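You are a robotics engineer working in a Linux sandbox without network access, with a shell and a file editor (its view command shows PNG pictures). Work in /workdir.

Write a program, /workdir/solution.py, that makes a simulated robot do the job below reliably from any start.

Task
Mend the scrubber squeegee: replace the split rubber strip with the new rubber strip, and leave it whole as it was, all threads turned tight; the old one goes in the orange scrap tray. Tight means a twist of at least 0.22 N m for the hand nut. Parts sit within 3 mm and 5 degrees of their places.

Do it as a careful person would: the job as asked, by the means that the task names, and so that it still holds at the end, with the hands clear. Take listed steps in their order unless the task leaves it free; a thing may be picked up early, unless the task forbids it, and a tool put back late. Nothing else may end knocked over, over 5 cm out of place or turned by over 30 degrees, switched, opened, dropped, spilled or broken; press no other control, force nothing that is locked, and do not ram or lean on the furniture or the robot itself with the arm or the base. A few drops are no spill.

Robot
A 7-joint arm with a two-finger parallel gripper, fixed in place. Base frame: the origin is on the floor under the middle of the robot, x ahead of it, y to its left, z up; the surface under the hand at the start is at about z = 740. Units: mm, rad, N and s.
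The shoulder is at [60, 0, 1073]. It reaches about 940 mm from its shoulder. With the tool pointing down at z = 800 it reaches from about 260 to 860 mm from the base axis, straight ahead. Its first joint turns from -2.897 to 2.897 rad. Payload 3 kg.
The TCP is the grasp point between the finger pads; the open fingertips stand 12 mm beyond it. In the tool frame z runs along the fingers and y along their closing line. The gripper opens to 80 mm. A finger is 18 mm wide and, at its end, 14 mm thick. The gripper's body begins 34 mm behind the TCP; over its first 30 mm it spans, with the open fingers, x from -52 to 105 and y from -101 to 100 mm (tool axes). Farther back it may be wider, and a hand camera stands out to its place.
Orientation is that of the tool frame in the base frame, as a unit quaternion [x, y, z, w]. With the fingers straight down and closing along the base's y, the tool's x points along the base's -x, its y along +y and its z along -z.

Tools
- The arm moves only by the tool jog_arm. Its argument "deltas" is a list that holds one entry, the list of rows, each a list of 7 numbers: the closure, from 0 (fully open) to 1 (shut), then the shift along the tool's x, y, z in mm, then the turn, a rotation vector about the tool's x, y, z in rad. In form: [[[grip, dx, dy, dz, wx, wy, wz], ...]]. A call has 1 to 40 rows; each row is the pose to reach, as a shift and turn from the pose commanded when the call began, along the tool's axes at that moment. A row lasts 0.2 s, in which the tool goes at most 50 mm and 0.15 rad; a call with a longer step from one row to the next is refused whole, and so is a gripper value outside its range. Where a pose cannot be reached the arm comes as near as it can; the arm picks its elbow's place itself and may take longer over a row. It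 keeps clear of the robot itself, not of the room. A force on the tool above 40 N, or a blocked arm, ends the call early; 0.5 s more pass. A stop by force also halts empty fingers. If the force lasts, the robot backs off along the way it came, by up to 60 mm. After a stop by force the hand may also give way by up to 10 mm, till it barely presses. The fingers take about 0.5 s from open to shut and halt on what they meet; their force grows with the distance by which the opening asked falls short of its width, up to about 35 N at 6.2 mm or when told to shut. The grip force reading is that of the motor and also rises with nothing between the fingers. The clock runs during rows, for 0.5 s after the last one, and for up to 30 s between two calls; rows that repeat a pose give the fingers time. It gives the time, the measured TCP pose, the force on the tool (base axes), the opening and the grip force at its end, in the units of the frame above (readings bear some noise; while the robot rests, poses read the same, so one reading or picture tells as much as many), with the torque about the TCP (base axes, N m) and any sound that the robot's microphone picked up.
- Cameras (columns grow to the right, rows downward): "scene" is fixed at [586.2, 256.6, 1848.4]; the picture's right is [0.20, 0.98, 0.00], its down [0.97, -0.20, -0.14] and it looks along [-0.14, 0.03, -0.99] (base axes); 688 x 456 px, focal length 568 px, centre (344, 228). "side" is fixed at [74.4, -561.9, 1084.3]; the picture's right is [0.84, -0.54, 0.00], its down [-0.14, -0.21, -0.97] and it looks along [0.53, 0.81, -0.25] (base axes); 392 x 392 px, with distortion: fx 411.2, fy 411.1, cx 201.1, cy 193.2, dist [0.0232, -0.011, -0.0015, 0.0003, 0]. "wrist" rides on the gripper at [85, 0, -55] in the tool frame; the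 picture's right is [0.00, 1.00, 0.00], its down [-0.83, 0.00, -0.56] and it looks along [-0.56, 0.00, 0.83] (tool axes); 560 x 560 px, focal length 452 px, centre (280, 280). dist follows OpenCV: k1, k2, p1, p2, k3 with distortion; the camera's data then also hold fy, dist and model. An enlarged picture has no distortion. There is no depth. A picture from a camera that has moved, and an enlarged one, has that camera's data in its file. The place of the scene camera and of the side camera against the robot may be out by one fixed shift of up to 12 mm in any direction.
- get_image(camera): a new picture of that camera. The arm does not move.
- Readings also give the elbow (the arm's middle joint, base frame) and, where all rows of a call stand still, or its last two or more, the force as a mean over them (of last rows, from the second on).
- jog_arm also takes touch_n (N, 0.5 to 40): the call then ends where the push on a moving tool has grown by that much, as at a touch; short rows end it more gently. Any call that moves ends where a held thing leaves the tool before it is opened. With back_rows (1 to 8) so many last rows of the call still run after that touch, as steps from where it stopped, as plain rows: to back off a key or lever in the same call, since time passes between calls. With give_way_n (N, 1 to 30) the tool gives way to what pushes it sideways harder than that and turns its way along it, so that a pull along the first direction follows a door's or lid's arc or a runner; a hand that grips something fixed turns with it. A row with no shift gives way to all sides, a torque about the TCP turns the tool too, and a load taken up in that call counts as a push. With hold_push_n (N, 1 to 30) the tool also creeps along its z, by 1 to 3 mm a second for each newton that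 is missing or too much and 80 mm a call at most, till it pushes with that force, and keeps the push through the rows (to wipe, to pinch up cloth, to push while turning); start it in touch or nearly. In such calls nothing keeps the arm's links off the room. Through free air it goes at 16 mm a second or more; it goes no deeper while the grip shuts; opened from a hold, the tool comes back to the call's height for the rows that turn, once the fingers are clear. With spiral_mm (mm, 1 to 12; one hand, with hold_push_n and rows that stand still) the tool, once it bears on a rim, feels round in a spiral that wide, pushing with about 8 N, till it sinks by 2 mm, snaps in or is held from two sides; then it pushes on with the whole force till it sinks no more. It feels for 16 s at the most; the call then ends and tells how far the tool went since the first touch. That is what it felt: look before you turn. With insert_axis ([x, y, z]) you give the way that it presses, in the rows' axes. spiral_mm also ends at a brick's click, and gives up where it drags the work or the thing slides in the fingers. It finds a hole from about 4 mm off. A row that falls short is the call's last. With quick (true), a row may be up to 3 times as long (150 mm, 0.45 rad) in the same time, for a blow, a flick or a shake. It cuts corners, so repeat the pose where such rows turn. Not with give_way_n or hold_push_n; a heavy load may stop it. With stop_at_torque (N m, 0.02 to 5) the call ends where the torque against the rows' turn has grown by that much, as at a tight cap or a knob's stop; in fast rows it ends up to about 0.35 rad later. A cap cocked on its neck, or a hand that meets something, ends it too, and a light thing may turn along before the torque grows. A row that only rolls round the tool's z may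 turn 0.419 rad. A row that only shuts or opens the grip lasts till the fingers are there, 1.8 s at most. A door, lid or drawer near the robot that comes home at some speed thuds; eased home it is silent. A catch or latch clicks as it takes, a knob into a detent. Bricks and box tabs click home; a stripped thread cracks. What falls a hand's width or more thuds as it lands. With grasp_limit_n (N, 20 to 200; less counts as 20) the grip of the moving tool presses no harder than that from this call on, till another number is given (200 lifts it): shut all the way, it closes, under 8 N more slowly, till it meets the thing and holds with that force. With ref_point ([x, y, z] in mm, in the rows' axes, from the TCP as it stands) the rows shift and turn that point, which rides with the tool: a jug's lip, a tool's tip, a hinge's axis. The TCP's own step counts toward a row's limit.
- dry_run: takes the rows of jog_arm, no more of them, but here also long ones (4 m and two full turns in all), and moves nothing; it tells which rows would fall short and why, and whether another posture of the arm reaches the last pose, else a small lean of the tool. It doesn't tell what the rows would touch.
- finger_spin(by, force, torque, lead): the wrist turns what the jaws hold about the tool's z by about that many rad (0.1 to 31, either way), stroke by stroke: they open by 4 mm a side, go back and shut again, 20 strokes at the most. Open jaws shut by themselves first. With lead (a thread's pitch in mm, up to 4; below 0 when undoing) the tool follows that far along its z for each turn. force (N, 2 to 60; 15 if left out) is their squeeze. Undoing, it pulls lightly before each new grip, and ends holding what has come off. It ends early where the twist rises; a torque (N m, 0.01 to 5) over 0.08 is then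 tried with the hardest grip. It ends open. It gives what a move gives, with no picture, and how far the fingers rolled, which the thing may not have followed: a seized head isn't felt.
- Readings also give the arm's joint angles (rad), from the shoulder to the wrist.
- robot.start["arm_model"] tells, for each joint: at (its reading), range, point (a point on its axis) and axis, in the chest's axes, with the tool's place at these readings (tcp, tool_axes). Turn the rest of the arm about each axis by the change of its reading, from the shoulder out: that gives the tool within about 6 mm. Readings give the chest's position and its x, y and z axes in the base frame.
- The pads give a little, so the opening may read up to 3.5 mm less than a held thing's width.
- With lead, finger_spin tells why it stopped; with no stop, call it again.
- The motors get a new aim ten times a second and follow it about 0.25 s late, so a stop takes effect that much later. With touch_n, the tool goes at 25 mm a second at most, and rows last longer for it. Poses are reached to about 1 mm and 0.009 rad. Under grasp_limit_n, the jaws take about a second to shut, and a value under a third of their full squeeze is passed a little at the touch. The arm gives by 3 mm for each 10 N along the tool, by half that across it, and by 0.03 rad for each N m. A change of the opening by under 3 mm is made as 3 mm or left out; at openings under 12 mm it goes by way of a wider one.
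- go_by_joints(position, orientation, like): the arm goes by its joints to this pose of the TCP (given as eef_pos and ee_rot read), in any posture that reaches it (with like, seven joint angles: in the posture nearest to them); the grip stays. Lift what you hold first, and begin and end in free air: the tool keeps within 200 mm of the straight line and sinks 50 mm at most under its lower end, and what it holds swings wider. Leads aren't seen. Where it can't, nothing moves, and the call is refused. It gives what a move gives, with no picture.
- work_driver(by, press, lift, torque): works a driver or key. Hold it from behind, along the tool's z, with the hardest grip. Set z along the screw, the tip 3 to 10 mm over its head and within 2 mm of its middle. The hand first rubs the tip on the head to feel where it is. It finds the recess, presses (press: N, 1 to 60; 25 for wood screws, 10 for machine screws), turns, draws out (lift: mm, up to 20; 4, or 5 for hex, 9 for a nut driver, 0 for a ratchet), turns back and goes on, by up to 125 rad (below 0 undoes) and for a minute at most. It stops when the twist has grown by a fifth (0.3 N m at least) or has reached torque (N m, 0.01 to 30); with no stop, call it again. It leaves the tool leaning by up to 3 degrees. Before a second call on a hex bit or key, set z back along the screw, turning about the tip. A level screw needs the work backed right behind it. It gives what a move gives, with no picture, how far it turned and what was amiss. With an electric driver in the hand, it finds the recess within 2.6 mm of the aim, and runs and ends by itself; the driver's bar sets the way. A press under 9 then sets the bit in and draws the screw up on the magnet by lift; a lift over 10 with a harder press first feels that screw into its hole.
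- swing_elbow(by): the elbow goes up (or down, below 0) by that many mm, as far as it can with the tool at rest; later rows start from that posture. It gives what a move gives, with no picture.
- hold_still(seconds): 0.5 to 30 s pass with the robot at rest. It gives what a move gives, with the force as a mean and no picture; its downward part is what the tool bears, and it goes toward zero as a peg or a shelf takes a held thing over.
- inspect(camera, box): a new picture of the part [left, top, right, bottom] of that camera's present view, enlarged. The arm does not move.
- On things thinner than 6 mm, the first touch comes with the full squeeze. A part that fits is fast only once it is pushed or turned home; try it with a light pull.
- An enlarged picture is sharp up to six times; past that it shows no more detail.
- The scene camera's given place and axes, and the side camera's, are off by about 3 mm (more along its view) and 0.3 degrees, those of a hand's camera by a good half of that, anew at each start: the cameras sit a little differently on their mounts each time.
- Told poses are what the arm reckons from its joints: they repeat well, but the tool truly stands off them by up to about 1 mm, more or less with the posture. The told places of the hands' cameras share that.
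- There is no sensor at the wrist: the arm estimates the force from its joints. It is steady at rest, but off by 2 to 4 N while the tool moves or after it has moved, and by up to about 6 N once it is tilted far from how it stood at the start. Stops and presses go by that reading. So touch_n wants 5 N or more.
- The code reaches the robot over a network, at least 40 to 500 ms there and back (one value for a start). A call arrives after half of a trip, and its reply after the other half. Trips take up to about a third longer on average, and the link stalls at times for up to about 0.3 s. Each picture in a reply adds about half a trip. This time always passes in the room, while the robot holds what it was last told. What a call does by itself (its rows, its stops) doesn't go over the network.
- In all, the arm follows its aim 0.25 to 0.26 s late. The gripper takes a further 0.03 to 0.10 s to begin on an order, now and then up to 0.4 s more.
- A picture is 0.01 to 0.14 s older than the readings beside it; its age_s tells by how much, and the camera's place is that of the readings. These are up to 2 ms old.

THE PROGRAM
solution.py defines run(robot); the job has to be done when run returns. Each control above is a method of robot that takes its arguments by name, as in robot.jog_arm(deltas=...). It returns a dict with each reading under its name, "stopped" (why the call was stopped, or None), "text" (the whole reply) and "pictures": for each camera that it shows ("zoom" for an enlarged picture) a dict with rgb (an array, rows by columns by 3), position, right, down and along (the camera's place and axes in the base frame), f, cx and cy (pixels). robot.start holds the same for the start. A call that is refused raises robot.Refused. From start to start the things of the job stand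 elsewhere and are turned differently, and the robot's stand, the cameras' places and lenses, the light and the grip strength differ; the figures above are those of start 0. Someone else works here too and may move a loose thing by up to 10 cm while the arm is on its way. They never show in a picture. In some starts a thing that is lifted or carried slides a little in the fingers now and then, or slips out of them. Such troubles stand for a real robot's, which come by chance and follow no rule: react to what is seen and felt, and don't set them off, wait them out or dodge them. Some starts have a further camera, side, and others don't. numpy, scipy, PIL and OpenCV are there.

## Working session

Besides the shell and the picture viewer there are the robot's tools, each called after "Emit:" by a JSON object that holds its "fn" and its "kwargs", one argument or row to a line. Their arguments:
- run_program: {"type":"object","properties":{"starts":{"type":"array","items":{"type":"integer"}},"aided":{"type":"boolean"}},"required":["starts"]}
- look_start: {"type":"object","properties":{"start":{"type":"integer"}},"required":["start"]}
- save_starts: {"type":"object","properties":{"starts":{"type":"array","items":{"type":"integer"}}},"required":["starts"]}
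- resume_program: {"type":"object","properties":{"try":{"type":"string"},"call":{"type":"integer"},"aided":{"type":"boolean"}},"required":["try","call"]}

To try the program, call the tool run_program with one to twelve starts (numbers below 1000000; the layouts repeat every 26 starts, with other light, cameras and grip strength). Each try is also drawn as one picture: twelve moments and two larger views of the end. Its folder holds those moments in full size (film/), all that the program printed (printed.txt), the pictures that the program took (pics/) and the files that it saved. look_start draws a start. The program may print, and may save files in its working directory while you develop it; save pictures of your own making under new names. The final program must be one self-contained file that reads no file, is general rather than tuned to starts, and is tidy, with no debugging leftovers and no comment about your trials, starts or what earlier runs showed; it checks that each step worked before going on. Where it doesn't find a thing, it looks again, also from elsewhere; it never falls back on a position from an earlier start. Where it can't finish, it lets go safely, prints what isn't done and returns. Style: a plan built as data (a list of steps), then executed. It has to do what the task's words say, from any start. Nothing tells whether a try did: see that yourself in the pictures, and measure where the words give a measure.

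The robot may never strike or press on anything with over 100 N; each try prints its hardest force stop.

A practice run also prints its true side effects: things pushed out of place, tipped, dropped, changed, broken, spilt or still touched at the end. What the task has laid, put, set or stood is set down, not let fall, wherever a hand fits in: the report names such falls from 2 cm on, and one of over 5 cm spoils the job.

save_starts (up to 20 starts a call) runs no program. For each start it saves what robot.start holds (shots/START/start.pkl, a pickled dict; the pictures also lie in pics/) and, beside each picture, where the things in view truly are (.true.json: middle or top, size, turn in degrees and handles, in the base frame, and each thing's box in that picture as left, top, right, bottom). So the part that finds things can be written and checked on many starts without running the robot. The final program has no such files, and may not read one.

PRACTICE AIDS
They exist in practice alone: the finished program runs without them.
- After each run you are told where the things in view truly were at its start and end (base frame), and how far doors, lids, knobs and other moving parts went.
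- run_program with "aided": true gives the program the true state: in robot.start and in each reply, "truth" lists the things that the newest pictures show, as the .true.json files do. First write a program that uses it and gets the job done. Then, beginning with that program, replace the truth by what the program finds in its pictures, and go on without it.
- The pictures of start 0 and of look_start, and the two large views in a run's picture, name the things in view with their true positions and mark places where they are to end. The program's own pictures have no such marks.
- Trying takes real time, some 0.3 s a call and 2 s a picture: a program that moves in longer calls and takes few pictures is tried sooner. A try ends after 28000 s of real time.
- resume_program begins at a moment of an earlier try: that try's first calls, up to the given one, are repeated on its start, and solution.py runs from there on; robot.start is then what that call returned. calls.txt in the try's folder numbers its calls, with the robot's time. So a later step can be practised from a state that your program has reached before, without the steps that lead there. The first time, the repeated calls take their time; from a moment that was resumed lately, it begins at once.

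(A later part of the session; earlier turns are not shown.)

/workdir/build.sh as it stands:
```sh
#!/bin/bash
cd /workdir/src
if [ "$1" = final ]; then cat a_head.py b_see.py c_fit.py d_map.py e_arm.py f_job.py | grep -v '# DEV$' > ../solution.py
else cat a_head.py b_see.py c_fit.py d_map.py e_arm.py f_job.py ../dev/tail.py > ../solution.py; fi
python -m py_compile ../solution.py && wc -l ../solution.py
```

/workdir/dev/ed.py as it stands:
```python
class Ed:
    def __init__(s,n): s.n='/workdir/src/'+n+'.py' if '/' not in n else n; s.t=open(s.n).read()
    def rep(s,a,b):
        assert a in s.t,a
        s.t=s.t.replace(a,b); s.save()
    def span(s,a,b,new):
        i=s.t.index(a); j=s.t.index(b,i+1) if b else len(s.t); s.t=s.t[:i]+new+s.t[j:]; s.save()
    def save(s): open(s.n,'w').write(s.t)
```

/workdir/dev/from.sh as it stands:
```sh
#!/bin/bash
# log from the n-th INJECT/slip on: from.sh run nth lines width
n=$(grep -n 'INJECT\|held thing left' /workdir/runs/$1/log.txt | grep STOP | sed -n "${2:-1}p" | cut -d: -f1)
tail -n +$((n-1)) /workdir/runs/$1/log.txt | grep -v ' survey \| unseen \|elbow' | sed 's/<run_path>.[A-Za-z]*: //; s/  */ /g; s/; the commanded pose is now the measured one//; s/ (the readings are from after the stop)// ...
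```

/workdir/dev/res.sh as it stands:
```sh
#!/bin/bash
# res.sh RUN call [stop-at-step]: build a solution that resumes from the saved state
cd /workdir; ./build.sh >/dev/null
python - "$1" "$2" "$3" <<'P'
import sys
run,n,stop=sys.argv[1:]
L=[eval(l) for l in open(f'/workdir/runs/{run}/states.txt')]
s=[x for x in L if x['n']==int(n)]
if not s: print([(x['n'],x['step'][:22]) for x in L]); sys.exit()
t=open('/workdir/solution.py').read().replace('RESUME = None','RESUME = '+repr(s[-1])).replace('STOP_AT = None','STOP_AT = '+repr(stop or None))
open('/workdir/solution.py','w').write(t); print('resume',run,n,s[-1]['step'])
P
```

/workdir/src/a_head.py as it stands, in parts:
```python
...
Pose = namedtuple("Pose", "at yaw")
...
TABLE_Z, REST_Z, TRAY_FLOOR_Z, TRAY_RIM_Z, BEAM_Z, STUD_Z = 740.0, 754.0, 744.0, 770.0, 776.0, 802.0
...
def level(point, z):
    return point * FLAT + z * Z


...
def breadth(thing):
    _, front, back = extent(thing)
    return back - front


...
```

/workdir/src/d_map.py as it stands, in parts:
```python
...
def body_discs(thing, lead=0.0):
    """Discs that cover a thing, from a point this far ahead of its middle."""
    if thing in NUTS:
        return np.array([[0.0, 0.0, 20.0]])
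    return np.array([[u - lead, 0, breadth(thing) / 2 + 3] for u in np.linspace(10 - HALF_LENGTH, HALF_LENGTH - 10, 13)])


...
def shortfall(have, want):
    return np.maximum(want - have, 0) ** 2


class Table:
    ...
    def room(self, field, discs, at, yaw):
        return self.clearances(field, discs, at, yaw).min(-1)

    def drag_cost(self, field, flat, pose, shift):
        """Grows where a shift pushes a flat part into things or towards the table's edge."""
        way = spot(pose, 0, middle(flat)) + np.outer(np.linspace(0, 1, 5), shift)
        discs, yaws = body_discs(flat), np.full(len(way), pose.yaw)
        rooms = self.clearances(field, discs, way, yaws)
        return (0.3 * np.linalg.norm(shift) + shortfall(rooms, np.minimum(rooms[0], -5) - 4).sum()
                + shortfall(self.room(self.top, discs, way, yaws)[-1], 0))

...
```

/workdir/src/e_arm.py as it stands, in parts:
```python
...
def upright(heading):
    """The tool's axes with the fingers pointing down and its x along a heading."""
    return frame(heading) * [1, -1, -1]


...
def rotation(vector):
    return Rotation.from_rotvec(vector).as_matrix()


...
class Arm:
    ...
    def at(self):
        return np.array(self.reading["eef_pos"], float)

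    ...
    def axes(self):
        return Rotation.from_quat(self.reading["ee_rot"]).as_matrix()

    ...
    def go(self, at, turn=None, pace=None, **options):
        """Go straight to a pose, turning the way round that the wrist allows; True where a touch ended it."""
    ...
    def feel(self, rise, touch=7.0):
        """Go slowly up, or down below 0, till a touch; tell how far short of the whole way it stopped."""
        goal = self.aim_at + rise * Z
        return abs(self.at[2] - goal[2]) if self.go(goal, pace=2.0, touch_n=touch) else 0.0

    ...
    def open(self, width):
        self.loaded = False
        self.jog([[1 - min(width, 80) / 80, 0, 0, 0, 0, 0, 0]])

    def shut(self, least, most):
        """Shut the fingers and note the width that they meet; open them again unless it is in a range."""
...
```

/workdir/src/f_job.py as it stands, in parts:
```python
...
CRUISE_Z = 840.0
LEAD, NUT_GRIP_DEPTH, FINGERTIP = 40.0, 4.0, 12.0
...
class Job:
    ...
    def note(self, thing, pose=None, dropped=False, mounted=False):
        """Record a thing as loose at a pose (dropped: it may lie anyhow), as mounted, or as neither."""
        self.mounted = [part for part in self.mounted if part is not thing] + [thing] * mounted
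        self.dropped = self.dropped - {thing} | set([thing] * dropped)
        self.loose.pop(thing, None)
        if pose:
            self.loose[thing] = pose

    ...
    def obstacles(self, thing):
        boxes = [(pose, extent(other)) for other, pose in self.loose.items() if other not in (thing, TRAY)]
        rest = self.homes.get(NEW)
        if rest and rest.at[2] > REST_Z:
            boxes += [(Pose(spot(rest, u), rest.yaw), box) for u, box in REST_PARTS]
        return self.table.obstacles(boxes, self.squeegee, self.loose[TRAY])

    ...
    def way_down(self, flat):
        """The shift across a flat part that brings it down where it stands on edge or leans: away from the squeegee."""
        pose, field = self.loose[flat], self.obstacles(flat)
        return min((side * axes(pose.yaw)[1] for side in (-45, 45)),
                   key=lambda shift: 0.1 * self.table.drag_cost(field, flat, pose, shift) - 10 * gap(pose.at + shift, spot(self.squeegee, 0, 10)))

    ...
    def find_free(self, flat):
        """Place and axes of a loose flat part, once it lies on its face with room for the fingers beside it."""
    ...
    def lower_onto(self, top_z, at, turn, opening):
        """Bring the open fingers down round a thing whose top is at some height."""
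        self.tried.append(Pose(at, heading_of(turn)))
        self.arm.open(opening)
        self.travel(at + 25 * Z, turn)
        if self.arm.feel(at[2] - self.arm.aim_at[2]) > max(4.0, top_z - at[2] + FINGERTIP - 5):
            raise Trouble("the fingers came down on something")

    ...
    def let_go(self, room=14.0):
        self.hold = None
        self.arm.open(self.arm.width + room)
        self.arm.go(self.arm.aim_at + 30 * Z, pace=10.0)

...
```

```bash
cd /workdir; cut -c1-200 runs/052_start10/log.txt | grep -v survey | tail -22; dev/from.sh 049_start0 2 70 200 | tail -75; dev/res.sh 049_start0 287 "screw the first"
```

```text
[242 p6]   awry the split strip stands on edge
[242 p6]   press [ -0. -45. 0.] 60 0 0 60.00
[246 p6]     T split rubber strip [214. 534. 765. -60. 86.]
[246 p6]   touched 787.30 159.03 -61.41
[247 p6]     T split rubber strip [195. 522. 752. -58. 4.]
[251 p7]   near split strip [200.56 529.53 745. ] -57.54 0.93
[251 p7]   near split strip [200.28 528.17 751.74] -57.89 0.96
[251 p7]   rough [200.27 528.17 751.8 ] [-58.44 3.46] [75 80 79 79]
[253 p8]   flat [201.31 526.04 753.3 ] [-58.4 3.3] [65 71 71 71]
[253 p8]   drag costs [ -216. 721. 432. 652. 695. 6003. 24801. 668. 588. 1020. 632.]
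[253 p8]   grip cost 34.00
[258 p8]     T in hand split rubber strip [-69.67 -0.54 0.72 4. ]
[259 p9]   held split strip [-70.16 -8.14 -1.02] [0.16 3.19 0.47]
[261 p9]     T in hand split rubber strip [-69.37 -0.16 0.41 1. ]
[264 p10]   tray [ 4.99 -0.06 0. ] -0.34 0.71
[266 p11]   held split strip [-69.91 -8.18 -1.16] [0.16 3.18 0.47]
[268 p11]   set down short 1.30
[270 p11]     T split rubber strip [ 506. 289. 746. -128. 0.]
[273 p12]   near split strip [510.76 284.73 749. ] -127.93 0.98
[273 p12]   near scrap tray [506.07 290.92 770. ] -127.59 0.97
[273 p12] STEP lay the new strip on the studs
[275 p12] END
[184 p38] held clamp bar [-40.71 -0.12 2.6 ] [ 0.1 -0.11 0.07]
[186 p38] STOP INJECT [378. 187.4 764.6] [-0.4 -0.8 0.4]
[186 p38] T in hand clamp bar [-40.67 -0.96 19.54 0. ]
[186 p38] TROUBLE the part slipped out of the fingers < take_off_bar park set_down feel go jog
[187 p38] T clamp bar [376. 228. 745. -86. 0.]
[195 p40] near clamp bar [376.25 227.05 750. ] -85.94 1.00
[195 p40] near clamp bar [376.6 227.08 750.37] -85.94 1.00
[195 p40] rough [375.6 227. 750.37] [-85.52 -0.35] [88 88 62 88]
[197 p41] flat [375.82 228.38 749.88] [-85.49 0.03] [71 71 69 71]
[197 p41] drag costs [-250. 16. 10. 6. 6. 10. 16. 30. 18. 118. 30.]
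[197 p41] STEP put the split strip in the scrap tray
[207 p44] studs [[511.89 334.04 802. ] [525.74 134.54 802. ]] 199.98
[207 p44] grip cost 0.00
[211 p44] T split rubber strip [512. 234. 779. -86. 3.]
[212 p44] T in hand split rubber strip [-40.5 -0.02 0.54 3. ]
[213 p45] held split strip [-40.61 -8.05 -2.53] [ 0.09 -0.02 -0.09]
[218 p46] tray [-2.21 -1.77 0. ] -0.34 0.78
[222 p47] held split strip [-40.81 -8.09 -2.66] [-0.1 -0.02 -0.09]
[224 p47] set down short 0.28
[226 p47] T split rubber strip [524. -57. 746. 174. 0.]
[230 p48] near split strip [523.71 -63.06 749. ] -186.37 0.98
[230 p48] near scrap tray [524.43 -56.6 770. ] -186.37 0.99
[230 p48] STEP lay the new strip on the studs
[238 p50] near new strip [487.7 619.84 759. ] -176.63 0.99
[241 p51] flat [487.02 619.12 759.44] [-176.42 -0.19] [48 48 48 48]
[241 p51] grip cost 0.00
[246 p51] T in hand new rubber strip [-39.8 0.16 2.22 0. ]
[247 p52] held new strip [-39.78 -7.85 -0.83] [-0.08 -0.09 0.36]
[253 p54] studs [[512.38 334.15 802. ] [526.3 135.13 802. ]] 199.50
[255 p55] held new strip [-39.82 -8.02 -1. ] [-0.22 -0.23 0.43]
[255 p55] miss 1.95 [[ 1.67 0.91 21.2 ] [ 1.73 0.91 20.51]] 0.02
[257 p56] held new strip [-39.78 -7.97 -0.96] [-0.21 -0.18 0.38]
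[257 p56] miss 0.51 [[0.11 0.37 1.14] [0.33 0.39 0.56]] 0.06
[259 p57] threading 0.00 -0.01
[261 p57] laid short 0.96
[262 p57] T new rubber strip [512. 234. 778. -86. 0.]
[265 p58] laid [0.34 0.02 0.6 ] [ 0.12 -0.27]
[265 p58] STEP lay the clamp bar on the studs
[272 p60] near clamp bar [374.9 227.3 750. ] -85.15 1.00
[275 p61] flat [376.2 228.17 750.18] [-85.51 -0. ] [51 51 51 51]
[275 p61] drag costs [-250. 16. 10. 6. 6. 10. 16. 30. 18. 118. 230.]
[275 p61] grip cost 0.00
[280 p61] T in hand clamp bar [-40.44 -0.18 7.39 0. ]
[281 p62] held clamp bar [-40.05 0.02 2.76] [ 0.15 -0.22 -0.13]
[285 p63] STOP INJECT [486.7 250.9 830.6] [-0.6 -0.6 0.3]
[285 p63] T in hand clamp bar [-91.05 19.09 78.25 90. ]
[285 p63] TROUBLE the part slipped out of the fingers < lay_on find_studs travel go jog
[286 p63] T clamp bar [461. 340. 752. -87. 90.]
[294 p65] near clamp bar [469.46 343.71 750. ] -86.88 0.98
[294 p65] near clamp bar [467.78 335.59 787.9 ] -86.20 0.96
[294 p65] rough [468.8 335.7 788.52] [-86.32 4.43] [66 66 65 66]
[296 p66] flat [469.88 335.77 782.43] [-86.22 3.17] [56 56 56 56]
[298 p67] near clamp bar [467.95 334.64 782.43] -86.22 0.95
[298 p67] near clamp bar [468.44 334.68 786.75] -86.22 0.94
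[298 p67] rough [469.44 334.74 786.75] [-86.14 5.51] [89 89 74 75]
[300 p68] flat [470.06 334.79 781.54] [-86.14 3.07] [56 56 56 56]
[300 p68] grip cost 302.03
[305 p68] T clamp bar [469. 340. 752. -87. 89.]
[306 p68] TROUBLE the fingers shut to 9.6 mm, which is not the part's width < lay_on pick_flat shut
[313 p70] near clamp bar [473.16 336.9 781.54] -87.97 0.63
[313 p70] near clamp bar [471.55 341.89 750. ] -86.60 0.77
[313 p70] rough [471.55 341.89 750. ] [-86.6 -0. ] [116 133 114 133]
[315 p71] awry the hole of the clamp bar is not where it should be
[317 p72] near clamp bar [470.17 336.61 781.54] -86.82 0.63
[317 p72] near clamp bar [471.56 340.5 750. ] -86.37 0.77
[317 p72] rough [471.56 340.5 750. ] [-86.37 -0. ] [122 133 116 133]
[319 p73] awry the hole of the clamp bar is not where it should be
[319 p73] press [ 0. -45. 0.] -100 0 0 100.00
[323 p73] touched 764.40 -205.14 -41.51
[324 p73] T clamp bar [437. 341. 752. -80. 90.]
resume 049_start0 287 lay the clamp bar on the studs
```

Emit:
{"fn": "resume_program", "kwargs": {
  "try": "049_start0",
  "call": 287,
  "aided": true
}}

```text
start 0: the program ran to its end; ended at 945 s after 173 calls; force stops 0; side effects: clamp bar on the floor; picture: runs/053_start0/film.png
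truly, at the start (base frame, mm): scrubber squeegee middle [533.0, 234.0, 771.0], turned -86.0 degrees; new rubber strip middle [486.0, 626.0, 756.0], turned -177.0 degrees; clamp bar middle [519.0, 233.0, 786.0], turned -86.0 degrees; hand nut middle [512.0, 332.0, 799.0], turned -86.0 degrees; hand nut middle [526.0, 133.0, 799.0], turned -86.0 degrees; split rubber strip middle [511.0, 232.0, 778.0], turned -86.0 degrees; orange scrap tray top [524.0, -58.0, 744.0], turned -96.0 degrees
truly, at the end (base frame, mm): scrubber squeegee middle [533.0, 235.0, 771.0], turned -86.0 degrees; new rubber strip middle [512.0, 234.0, 778.0], turned -86.0 degrees; clamp bar middle [-99.0, 255.0, 5.0], turned -172.0 degrees; hand nut middle [585.0, 469.0, 748.0], turned -62.0 degrees; hand nut middle [654.0, 52.0, 748.0], turned -158.0 degrees; split rubber strip middle [524.0, -57.0, 746.0], turned 174.0 degrees; orange scrap tray top [524.0, -58.0, 744.0], turned -96.0 degrees
lay the clamp bar on the studs: the fingers shut to 9.6 mm, which is not the part's width
lay the clamp bar on the studs: the look at the clamp bar makes no sense
lay the clamp bar on the studs: the look at the clamp bar makes no sense
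lay the clamp bar on the studs: the clamp bar is not where it was
lay the clamp bar on the studs: a pose is out of reach
lay the clamp bar on the studs: a pose is out of reach
lay the clamp bar on the studs: a pose is out of reach
lay the clamp bar on the studs: a pose is out of reach
lay the clamp bar on the studs: a pose is out of reach
lay the clamp bar on the studs: a pose is out of reach
Not done: lay the clamp bar on the studs; screw the first hand nut on tight; screw the second hand nut on tight; stand clear
```

```bash
cd /workdir; cut -c1-200 runs/053_start0/log.txt | grep -v 'survey [nsf]' | head -90
```

```text
[0 p0] STEP gauge the cameras
[0 p0] STEP take off the first hand nut
[0 p0] STEP take off the second hand nut
[0 p0] STEP take off the clamp bar
[0 p0] STEP put the split strip in the scrap tray
[0 p0] STEP lay the new strip on the studs
[0 p0] STEP lay the clamp bar on the studs
[288 p0]   mount [-0.34 -0.66 0.96 -2.59 -0.08 2.32]
[289 p0]     T hand nut [ 654. 52. 748. -158. 0.]
[292 p1]   unseen clamp bar [464.43 311.59 750. ] -87.11 0.67
[292 p1]   survey clamp bar [463.63 340.38 750. ] -86.88 0.82
[295 p2]   near clamp bar [467.54 342.6 750. ] -86.20 0.98
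[295 p2]   near clamp bar [468.17 334.62 787.46] -86.20 0.96
[295 p2]   rough [469.15 334.74 788.1 ] [-86.33 4.62] [65 65 64 65]
[297 p3]   flat [470.14 334.8 782.49] [-86.23 3.01] [56 56 56 56]
[299 p4]   near clamp bar [468.15 334.67 782.49] -86.23 0.94
[299 p4]   near clamp bar [468.49 333.69 787.25] -86.23 0.93
[299 p4]   rough [469.48 333.77 787.35] [-86.15 5.42] [87 87 71 84]
[301 p5]   flat [470.1 333.81 781.49] [-86.15 3.12] [56 56 56 56]
[301 p5]   grip cost 306.47
[306 p5]     T clamp bar [469. 341. 752. -87. 89.]
[309 p5]     T clamp bar [449. 339. 752. -78. 90.]
[309 p5] TROUBLE <run_path>.Trouble: the fingers shut to 9.6 mm, which is not the part's width < carry_out lay_on pick_flat shut match [0.26 2.65]
[313 p6]   unseen clamp bar [450.83 337.51 750. ] -80.54 0.68
[313 p6]   survey clamp bar [452.42 338.46 750. ] -77.90 0.77
[316 p7]   near clamp bar [457.33 339.42 750. ] -78.93 0.85
[316 p7]   awry the clamp bar is out of sight
[318 p8]   near clamp bar [457.33 339.42 750. ] -78.93 0.85
[318 p8]   awry the clamp bar is out of sight
[318 p8]   press [ 0. -45. 0.] -70 0 0 70.00
[322 p8]   touched 764.20 -179.07 -61.04
[323 p8]     T clamp bar [410. 331. 752. -73. 90.]
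[327 p9]   near clamp bar [415.63 335.76 750. ] -72.40 0.74
[327 p9]   awry the edges of the clamp bar are not where they should be
[329 p10]   near clamp bar [414.33 333.24 750. ] -72.40 0.81
[329 p10]   awry the edges of the clamp bar are not where they should be
[329 p10]   press [ -0. -45. 0.] 0 0 3 0.00
[333 p10]   touched 764.40 -106.86 -96.62
[334 p10]     T clamp bar [368. 318. 752. -73. 90.]
[338 p11]   near clamp bar [369.01 317.41 750. ] -72.29 0.62
[338 p11]   near clamp bar [369.26 318.13 750. ] -72.40 0.62
[338 p11]   rough [369.26 318.13 750. ] [-72.4 -0. ] [ 67 125 41 124]
[340 p12]   flat [366.33 317.2 631.95] [-72.72 2.93] [108 112 78 112]
[340 p12]   awry the look at the clamp bar makes no sense
[342 p13]   near clamp bar [368.05 317.12 750. ] -72.97 0.62
[342 p13]   near clamp bar [367.65 317.07 750. ] -70.91 0.62
[342 p13]   rough [367.65 317.07 750. ] [-70.91 -0. ] [ 35 119 26 90]
[344 p14]   flat [363.63 315.69 623.94] [-71.55 16.06] [104 112 92 112]
[344 p14] TROUBLE <run_path>.Unseen: the look at the clamp bar makes no sense < carry_out lay_on find_free find_flat match [0.34 4.39]
[348 p15]   survey clamp bar [371.58 319.24 750. ] -72.97 0.96
[351 p16]   near clamp bar [371.04 317.67 750. ] -72.52 0.63
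[351 p16]   near clamp bar [370.76 317.64 750. ] -72.06 0.63
[351 p16]   rough [370.76 317.64 750. ] [-72.06 -0. ] [ 99 127 53 128]
[353 p17]   flat [366.07 316.16 650.79] [-72.76 2.2 ] [108 112 91 112]
[353 p17]   awry the look at the clamp bar makes no sense
[355 p18]   near clamp bar [366.93 317.3 750. ] -70.80 0.65
[355 p18]   near clamp bar [370.85 318.3 750. ] -72.63 0.65
[355 p18]   rough [370.85 318.3 750. ] [-72.63 -0. ] [ 88 130 54 129]
[357 p19]   flat [368.04 317.4 667.43] [-72.31 8.5 ] [104 112 69 112]
[357 p19]   awry the look at the clamp bar makes no sense
[357 p19]   press [ 0. -45. 0.] 0 0 0 0.00
[361 p19]   touched 764.20 -93.97 -145.73
[362 p19]     T clamp bar [329. 304. 752. -72. 90.]
[366 p20]   near clamp bar [329.49 303.21 750. ] -70.11 0.69
[366 p20]   near clamp bar [329.45 303.23 750. ] -70.22 0.69
[366 p20]   rough [329.45 303.23 750. ] [-70.22 -0. ] [ 76 133 73 130]
[368 p21]   flat [327.37 302.53 633.39] [-72.11 -3.15] [108 113 100 113]
[368 p21]   awry the look at the clamp bar makes no sense
[370 p22]   near clamp bar [330.44 303.54 750. ] -70.91 0.71
[370 p22]   near clamp bar [330.47 303.59 750. ] -70.91 0.71
[370 p22]   rough [330.47 303.59 750. ] [-70.91 -0. ] [ 84 125 39 125]
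[372 p23]   flat [326.69 302.29 631.27] [-71.54 4.41] [107 113 91 112]
[372 p23]   awry the look at the clamp bar makes no sense
[372 p23]   press [ -0. -45. 0.] 0 0 0 0.00
[376 p23]   touched 764.20 -83.02 -183.16
[377 p23]     T clamp bar [290. 291. 752. -77. 90.]
[381 p24]   near clamp bar [291.8 289.75 750. ] -76.30 0.84
[381 p24]   near clamp bar [291.37 289.73 750. ] -75.95 0.84
[381 p24]   rough [291.37 289.73 750. ] [-75.95 -0. ] [ 88 122 105 125]
[383 p25]   flat [287.65 288.85 630.89] [-76.85 -3.98] [107 112 109 112]
[383 p25]   awry the look at the clamp bar makes no sense
[385 p26]   near clamp bar [290.78 290.53 750. ] -76.41 0.82
[385 p26]   near clamp bar [291. 290.59 750. ] -76.07 0.82
[385 p26]   rough [291. 290.59 750. ] [-76.07 -0. ] [ 86 123 44 117]
[387 p27]   flat [287.79 289.8 628.69] [-76.45 1.63] [103 113 99 112]
[387 p27] TROUBLE <run_path>.Unseen: the look at the clamp bar makes no sense < carry_out lay_on find_free find_flat match [0.3 3.68]
[391 p28]   survey clamp bar [292.73 290.98 750. ] -76.75 0.95
[394 p29]   near clamp bar [291.02 289.58 750. ] -76.07 0.80
[394 p29]   near clamp bar [291.27 289.63 750. ] -76.41 0.80
[394 p29]   rough [291.27 289.63 750. ] [-76.41 -0. ] [ 82 124 38 125]
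```

```bash
cd /workdir/src; PYTHONPATH=../dev python - <<'P'
from ed import Ed
e=Ed('f_job')
e.rep('''            self.note(flat, Pose(level(pose.at + shift, TABLE_Z + flat.thick), pose.yaw), dropped=True)
        arm.go(level(arm.aim_at, CRUISE_Z))
''','''            self.note(flat, Pose(level(pose.at + shift, TABLE_Z + flat.thick), pose.yaw), dropped=True)
            if abs(arm.at[2] - FINGERTIP - TABLE_Z - breadth(flat)) < 2.5:
                self.push_over(flat)
        arm.go(level(arm.aim_at, CRUISE_Z))
''')
e.span('    def way_down(self, flat):','    def find_free(','''    def way_down(self, flat):
        """The shift across a flat part that brings it down where it leans: away from the squeegee and the table's edge."""
        pose, field, table = self.loose[flat], self.obstacles(flat), self.table

        def cost_of(shift):
            rooms = [table.room(distances, body_discs(flat), pose.at + shift, pose.yaw) for distances in (table.berth, table.top)]
            return 0.1 * table.drag_cost(field, flat, pose, shift) + shortfall(np.array(rooms), 40).sum()

        return min((side * axes(pose.yaw)[1] for side in (-45, 45)), key=cost_of)

    def push_over(self, flat):
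        """Push over a flat part that stands on edge under the hand: by its very top, lest it slide."""
        arm, pose, shift = self.arm, self.loose[flat], self.way_down(flat)
        arm.go(level(arm.aim_at, TABLE_Z + breadth(flat) + FINGERTIP + 5))
        arm.open(0)
        arm.go(arm.aim_at - 0.6 * shift)
        arm.feel(-8)
        arm.go(arm.aim_at + shift, pace=3.0, touch_n=8)
        self.note(flat, Pose(level(pose.at + 0.4 * shift, TABLE_Z + flat.thick), pose.yaw), dropped=True)

''')
P
cd ..; dev/res.sh 049_start0 287 "screw the first"
```

```text
resume 049_start0 287 lay the clamp bar on the studs
```

Emit:
{"fn": "resume_program", "kwargs": {
  "try": "049_start0",
  "call": 287,
  "aided": true
}}

```text
start 0: the program ran to its end; ended at 810 s after 139 calls; force stops 0; side effects: none; picture: runs/054_start0/film.png
truly, at the start (base frame, mm): scrubber squeegee middle [533.0, 234.0, 771.0], turned -86.0 degrees; new rubber strip middle [486.0, 626.0, 756.0], turned -177.0 degrees; clamp bar middle [519.0, 233.0, 786.0], turned -86.0 degrees; hand nut middle [512.0, 332.0, 799.0], turned -86.0 degrees; hand nut middle [526.0, 133.0, 799.0], turned -86.0 degrees; split rubber strip middle [511.0, 232.0, 778.0], turned -86.0 degrees; orange scrap tray top [524.0, -58.0, 744.0], turned -96.0 degrees
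truly, at the end (base frame, mm): scrubber squeegee middle [533.0, 235.0, 771.0], turned -86.0 degrees; new rubber strip middle [512.0, 234.0, 778.0], turned -86.0 degrees; clamp bar middle [519.0, 234.0, 786.0], turned -86.0 degrees; hand nut middle [585.0, 469.0, 748.0], turned -62.0 degrees; hand nut middle [654.0, 52.0, 748.0], turned -158.0 degrees; split rubber strip middle [524.0, -57.0, 746.0], turned 174.0 degrees; orange scrap tray top [524.0, -58.0, 744.0], turned -96.0 degrees; scrap tray middle [524.0, -58.0, 755.0], turned -96.0 degrees
lay the clamp bar on the studs: the fingers shut to 9.6 mm, which is not the part's width
lay the clamp bar on the studs: the edges of the clamp bar are not where they should be
Not done: screw the first hand nut on tight; screw the second hand nut on tight; stand clear
```

```bash
cd /workdir; cut -c1-200 runs/054_start0/log.txt | grep -v 'survey [nsf]' | tail -n +10 | head -70
```

```text
[292 p1]   unseen clamp bar [465.37 311.61 750. ] -86.77 0.69
[292 p1]   survey clamp bar [463.63 340.38 750. ] -86.88 0.83
[295 p2]   near clamp bar [469.46 343.71 750. ] -86.88 0.98
[295 p2]   near clamp bar [467.94 335.6 787.76] -86.20 0.96
[295 p2]   rough [468.96 335.72 788.39] [-86.36 4.58] [65 65 65 65]
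[297 p3]   flat [469.81 335.77 782.45] [-86.23 3. ] [57 57 57 57]
[299 p4]   near clamp bar [467.88 334.64 782.45] -86.23 0.94
[299 p4]   near clamp bar [468.52 333.68 787.94] -86.23 0.93
[299 p4]   rough [469.52 333.75 788.02] [-86.15 4.88] [89 89 72 81]
[301 p5]   flat [470.08 333.79 781.67] [-86.16 3.17] [57 57 57 57]
[301 p5]   grip cost 306.47
[306 p5]     T clamp bar [470. 341. 752. -86. 90.]
[312 p5]     T clamp bar [448. 339. 752. -76. 90.]
[312 p5] TROUBLE <run_path>.Trouble: the fingers shut to 9.6 mm, which is not the part's width < carry_out lay_on pick_flat shut match [0.27 2.74]
[313 p5]     T clamp bar [444. 338. 752. -74. 90.]
[318 p6]   unseen clamp bar [450.92 330.18 750. ] -80.55 0.44
[318 p6]   survey clamp bar [446.59 341.44 750. ] -74.70 0.75
[321 p7]   near clamp bar [452.18 339.77 750. ] -75.73 0.82
[321 p7]   awry the clamp bar is out of sight
[323 p8]   near clamp bar [451.21 339.51 750. ] -75.05 0.82
[323 p8]   awry the clamp bar is out of sight
[323 p8]   press [ -0. -45. 0.] 0 -8 3 40.00
[327 p8]   touched 764.10 -108.66 -67.22
[328 p8]     T clamp bar [402. 327. 752. -72. 90.]
[333 p8]     T clamp bar [370. 318. 752. -75. 90.]
[337 p9]   near clamp bar [372.96 318.58 750. ] -75.73 0.73
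[337 p9]   near clamp bar [369.69 317.8 750. ] -73.33 0.73
[337 p9]   rough [369.69 317.8 750. ] [-73.33 -0. ] [ 76 122 75 125]
[339 p10]   flat [366.56 316.86 643.44] [-73.33 -5.65] [106 112 103 112]
[339 p10]   awry the look at the clamp bar makes no sense
[341 p11]   near clamp bar [372.23 317.35 750. ] -76.08 0.61
[341 p11]   near clamp bar [371.97 317.46 750. ] -73.56 0.62
[341 p11]   rough [371.97 317.46 750. ] [-73.56 -0. ] [ 55 118 50 117]
[343 p12]   flat [372.63 317.65 703.42] [-72.8 25.32] [122 123 36 109]
[343 p12]   awry the look at the clamp bar makes no sense
[343 p12]   press [ 0. -45. 0.] 0 0 0 0.00
[347 p12]   touched 764.20 -94.46 -139.87
[348 p12]     T clamp bar [330. 308. 752. -76. 90.]
[353 p12]     T clamp bar [364. 316. 752. -77. 90.]
[357 p13]   near clamp bar [365.47 315.5 750. ] -75.62 0.60
[357 p13]   near clamp bar [366.59 315.61 750. ] -76.31 0.60
[357 p13]   rough [366.59 315.61 750. ] [-76.31 -0. ] [ 60 128 89 124]
[359 p14]   awry the clamp bar is out of sight
[361 p15]   near clamp bar [365.47 315.5 750. ] -74.93 0.65
[361 p15]   near clamp bar [365.43 315.52 750. ] -74.93 0.65
[361 p15]   rough [365.43 315.52 750. ] [-74.93 -0. ] [ 90 133 85 132]
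[363 p16] TROUBLE <run_path>.Unseen: the edges of the clamp bar are not where they should be < carry_out lay_on find_free find_flat see_edges match [0.26 2.74]
[367 p17]   survey clamp bar [367.06 317.01 750. ] -76.31 0.97
[370 p18]   near clamp bar [366.33 315.84 750. ] -75.62 0.66
[370 p18]   near clamp bar [366.92 315.96 750. ] -76.31 0.66
[370 p18]   rough [366.92 315.96 750. ] [-76.31 -0. ] [ 87 128 56 127]
[372 p19]   awry the edges of the clamp bar are not where they should be
[374 p20]   near clamp bar [365.35 315.63 750. ] -74.93 0.68
[374 p20]   near clamp bar [366.68 315.98 750. ] -76.31 0.68
[374 p20]   rough [366.68 315.98 750. ] [-76.31 -0. ] [ 94 125 41 127]
[376 p21]   awry the edges of the clamp bar are not where they should be
[376 p21]   press [ 0. 45. 0.] 0 0 3 0.00
[380 p21]   touched 764.20 -92.43 -147.43
[381 p21]     T clamp bar [407. 327. 752. -76. 90.]
[386 p21]     T clamp bar [387. 322. 745. -75. 180.]
[390 p22]   near clamp bar [388.77 320.88 750. ] -75.96 1.00
[390 p22]   near clamp bar [387.87 320.66 750. ] -75.62 1.00
[390 p22]   rough [387.87 320.66 750. ] [-75.62 -0. ] [90 90 66 90]
[392 p23]   flat [386.9 321.92 749.52] [-75.15 0.09] [71 71 71 71]
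[392 p23]   drag costs [-250. 16. 10. 6. 36. 150. 216. 30. 18. 18. 30.]
[394 p24]   near clamp bar [387.15 320.95 750. ] -75.15 1.00
[397 p25]   flat [386.9 322. 749.86] [-75.16 0.07] [51 51 51 51]
[397 p25]   drag costs [-250. 16. 10. 6. 36. 150. 216. 30. 18. 18. 30.]
[397 p25]   grip cost 0.00
[402 p25]     T in hand clamp bar [-39.35 -0.38 7.95 180. ]
```

```bash
cd /workdir/src; PYTHONPATH=../dev python - <<'P'
from ed import Ed
e=Ed('f_job')
e.span('    def push_over(self, flat):','    def find_free(','''    def lay_over(self, flat):
        """Lay over a flat part that stands on edge under the hand: grip it by its top, lean it past its balance and let go."""
        arm, pose, shift, top = self.arm, self.loose[flat], self.way_down(flat), TABLE_Z + breadth(flat)
        at, turn = level(arm.aim_at, top + FINGERTIP - 7), upright(pose.yaw)
        arm.go(at + 25 * Z)
        self.lower_onto(top, at, turn, flat.thick + 24)
        arm.shut(flat.thick - 4, flat.thick + 3)
        arm.go(at + 5 * Z + shift / 4, rotation(0.52 * np.cross(Z, shift) / np.linalg.norm(shift)) @ turn, touch_n=12)
        self.note(flat, Pose(level(pose.at + shift / 3, TABLE_Z + flat.thick), pose.yaw), dropped=True)
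        self.let_go()
        arm.go(level(arm.aim_at, CRUISE_Z), turn)

''')
e.t=e.t.replace('push_over','lay_over'); e.save()
P
cd ..; dev/res.sh 049_start0 287 "screw the first"
```

```text
resume 049_start0 287 lay the clamp bar on the studs
```

Emit:
{"fn": "resume_program", "kwargs": {
  "try": "049_start0",
  "call": 287,
  "aided": true
}}

```text
start 0: the program ran to its end; ended at 704 s after 84 calls; force stops 0; side effects: none; picture: runs/055_start0/film.png
truly, at the start (base frame, mm): scrubber squeegee middle [533.0, 234.0, 771.0], turned -86.0 degrees; new rubber strip middle [486.0, 626.0, 756.0], turned -177.0 degrees; clamp bar middle [519.0, 233.0, 786.0], turned -86.0 degrees; hand nut middle [512.0, 332.0, 799.0], turned -86.0 degrees; hand nut middle [526.0, 133.0, 799.0], turned -86.0 degrees; split rubber strip middle [511.0, 232.0, 778.0], turned -86.0 degrees; orange scrap tray top [524.0, -58.0, 744.0], turned -96.0 degrees
truly, at the end (base frame, mm): scrubber squeegee middle [533.0, 235.0, 771.0], turned -86.0 degrees; new rubber strip middle [512.0, 234.0, 778.0], turned -86.0 degrees; clamp bar middle [519.0, 235.0, 786.0], turned -86.0 degrees; hand nut middle [585.0, 469.0, 748.0], turned -62.0 degrees; hand nut middle [654.0, 52.0, 748.0], turned -158.0 degrees; split rubber strip middle [524.0, -57.0, 746.0], turned 174.0 degrees; orange scrap tray top [524.0, -58.0, 744.0], turned -96.0 degrees; scrap tray middle [524.0, -58.0, 755.0], turned -96.0 degrees
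lay the clamp bar on the studs: the fingers shut to 9.6 mm, which is not the part's width
Not done: screw the first hand nut on tight; screw the second hand nut on tight; stand clear
```

```bash
cd /workdir; cut -c1-200 runs/055_start0/log.txt | grep -v 'survey [nsf]' | tail -n +10 | head -50
```

```text
[292 p1]   unseen clamp bar [465.37 311.61 750. ] -86.77 0.69
[292 p1]   survey clamp bar [463.63 340.38 750. ] -86.88 0.83
[295 p2]   near clamp bar [469.51 342.71 750. ] -86.88 0.98
[295 p2]   near clamp bar [467.97 334.6 788.28] -86.20 0.96
[295 p2]   rough [468.99 334.71 788.87] [-86.33 4.28] [64 64 64 64]
[297 p3]   flat [469.94 334.77 782.03] [-86.22 3.09] [56 56 56 56]
[299 p4]   near clamp bar [467.88 335.64 782.03] -86.22 0.95
[299 p4]   near clamp bar [468.52 333.67 787.71] -86.22 0.93
[299 p4]   rough [469.52 333.76 787.89] [-86.17 5.06] [85 85 74 82]
[301 p5]   flat [470.07 333.79 781.73] [-86.16 3.11] [56 56 56 56]
[301 p5]   grip cost 306.33
[306 p5]     T clamp bar [470. 341. 752. -86. 90.]
[313 p5]     elbow [234.28 127.18 189. ] [ 1.52 0.74 -0.67 2.23 -0.45 -0.02 -0.13]
[313 p5]     T clamp bar [467. 341. 759. -86. 120.]
[314 p5]     T clamp bar [461. 341. 745. -88. 180.]
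[315 p5] KEY out of reach, approached as far as the arm can row 1
[315 p5]     elbow raised 127.39 [ 1.04 0.61 -0.24 2.11 -1.32 0.23 0.5 ] [0.25 0.01 0.34] clock: 612.8 eef_pos: [452.4, 432.6, 774.3] ee_rot: [0.706, -0.659, 0.175, -0.189] contact_force: [-1.3, -1.0,
[317 p5] TROUBLE <run_path>.Trouble: the fingers shut to 9.6 mm, which is not the part's width < carry_out lay_on pick_flat shut match [0.27 2.68]
[321 p6]   survey clamp bar [461.96 340.96 750. ] -87.99 0.95
[324 p7]   near clamp bar [465.97 339.9 750. ] -89.83 0.85
[324 p7]   near clamp bar [466.27 339.9 750.89] -89.83 0.85
[324 p7]   rough [461.27 339.75 750.89] [-88.21 -0.15] [88 88 78 88]
[326 p8]   flat [461.6 341.04 750.84] [-88.26 -0.46] [70 70 70 71]
[326 p8]   drag costs [ 1440. 32. 40. 47. 3193. 12318. 27640. 85. 218. 618. 630.]
[326 p8]   press [ 0. -55. 0.] 80 0 0 80.00
[330 p8]   touched 750.40 -30.55 -53.17
[331 p8]     T clamp bar [412. 339. 745. -92. 180.]
[335 p9]   near clamp bar [411.58 338.24 750. ] -92.50 1.00
[335 p9]   near clamp bar [411.29 338.25 750. ] -92.15 1.00
[335 p9]   rough [411.29 338.25 750. ] [-92.15 -0. ] [88 88 80 89]
[337 p10]   flat [411.72 338.88 749.76] [-92.06 -0.03] [71 71 71 71]
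[337 p10]   drag costs [-235. 16. 10. 6. 35. 44. 324. 30. 158. 18. 30.]
[339 p11]   near clamp bar [410.68 337.92 750. ] -92.06 1.00
[342 p12]   flat [411.78 338.52 749.93] [-92.05 -0.04] [50 50 50 50]
[342 p12]   drag costs [-235. 16. 10. 6. 32. 44. 324. 30. 158. 18. 30.]
[342 p12]   grip cost 15.00
[347 p12]     T in hand clamp bar [-55.38 -0.35 7.77 180. ]
[348 p13]   held clamp bar [-55. 0.13 2.66] [-0.06 -0.22 -0.21]
[353 p15]   studs [[512.2 334.21 802. ] [526.2 134.97 802. ]] 199.74
[355 p16]   held clamp bar [-55. 0.1 2.54] [ 0.09 -0.28 -0.2 ]
[355 p16]   miss 0.94 [[-0.73 0.6 20.16] [ 0.46 0.68 20.18]] 0.34
[357 p17]   held clamp bar [-54.96 0.07 2.39] [ 0.08 -0.34 -0.19]
[357 p17]   miss 1.28 [[0.06 0.05 0.39] [1.27 0.14 0.21]] 0.35
[359 p18]   held clamp bar [-54.96 0.08 2.42] [ 0.01 -0.34 -0.19]
[359 p18]   miss 1.23 [[ 1.12 0.52 0.11] [-0.5 0.41 -0.19]] -0.47
[361 p19]   held clamp bar [-54.96 0.05 2.47] [ 0.02 -0.3 -0.17]
[361 p19]   miss 0.49 [[-0.17 0.43 0.23] [-0.23 0.43 0.29]] -0.02
[363 p20]   threading 0.00 0.12
[365 p20]   laid short 0.61
[366 p20]     T clamp bar [519. 235. 786. -86. 180.]
```

```bash
cd /workdir; cp -r src dev/src_055; ./build.sh; grep -n '^INJECT\|^RESUME\|^STOP_AT' solution.py; cat dev/sum.sh
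```

```text
1729 ../solution.py
1721:RESUME = None
1722:STOP_AT = None
1723:INJECT, SEED, MAXDROPS = {}, 2, 4
#!/bin/bash
# one line per start: drops, landing poses, troubles
for d in /workdir/runs/$1_start*; do echo "$(basename $d): drops $(grep -c 'STOP INJECT\|STOP.*held thing left' $d/log.txt) presses $(grep -c ' press ' $d/log.txt) troubles $(grep -c TROUBLE $d/log.txt) last: $(grep STEP $d/log.txt | tail -1 | cut -d' ' -f4-8)"; done
```

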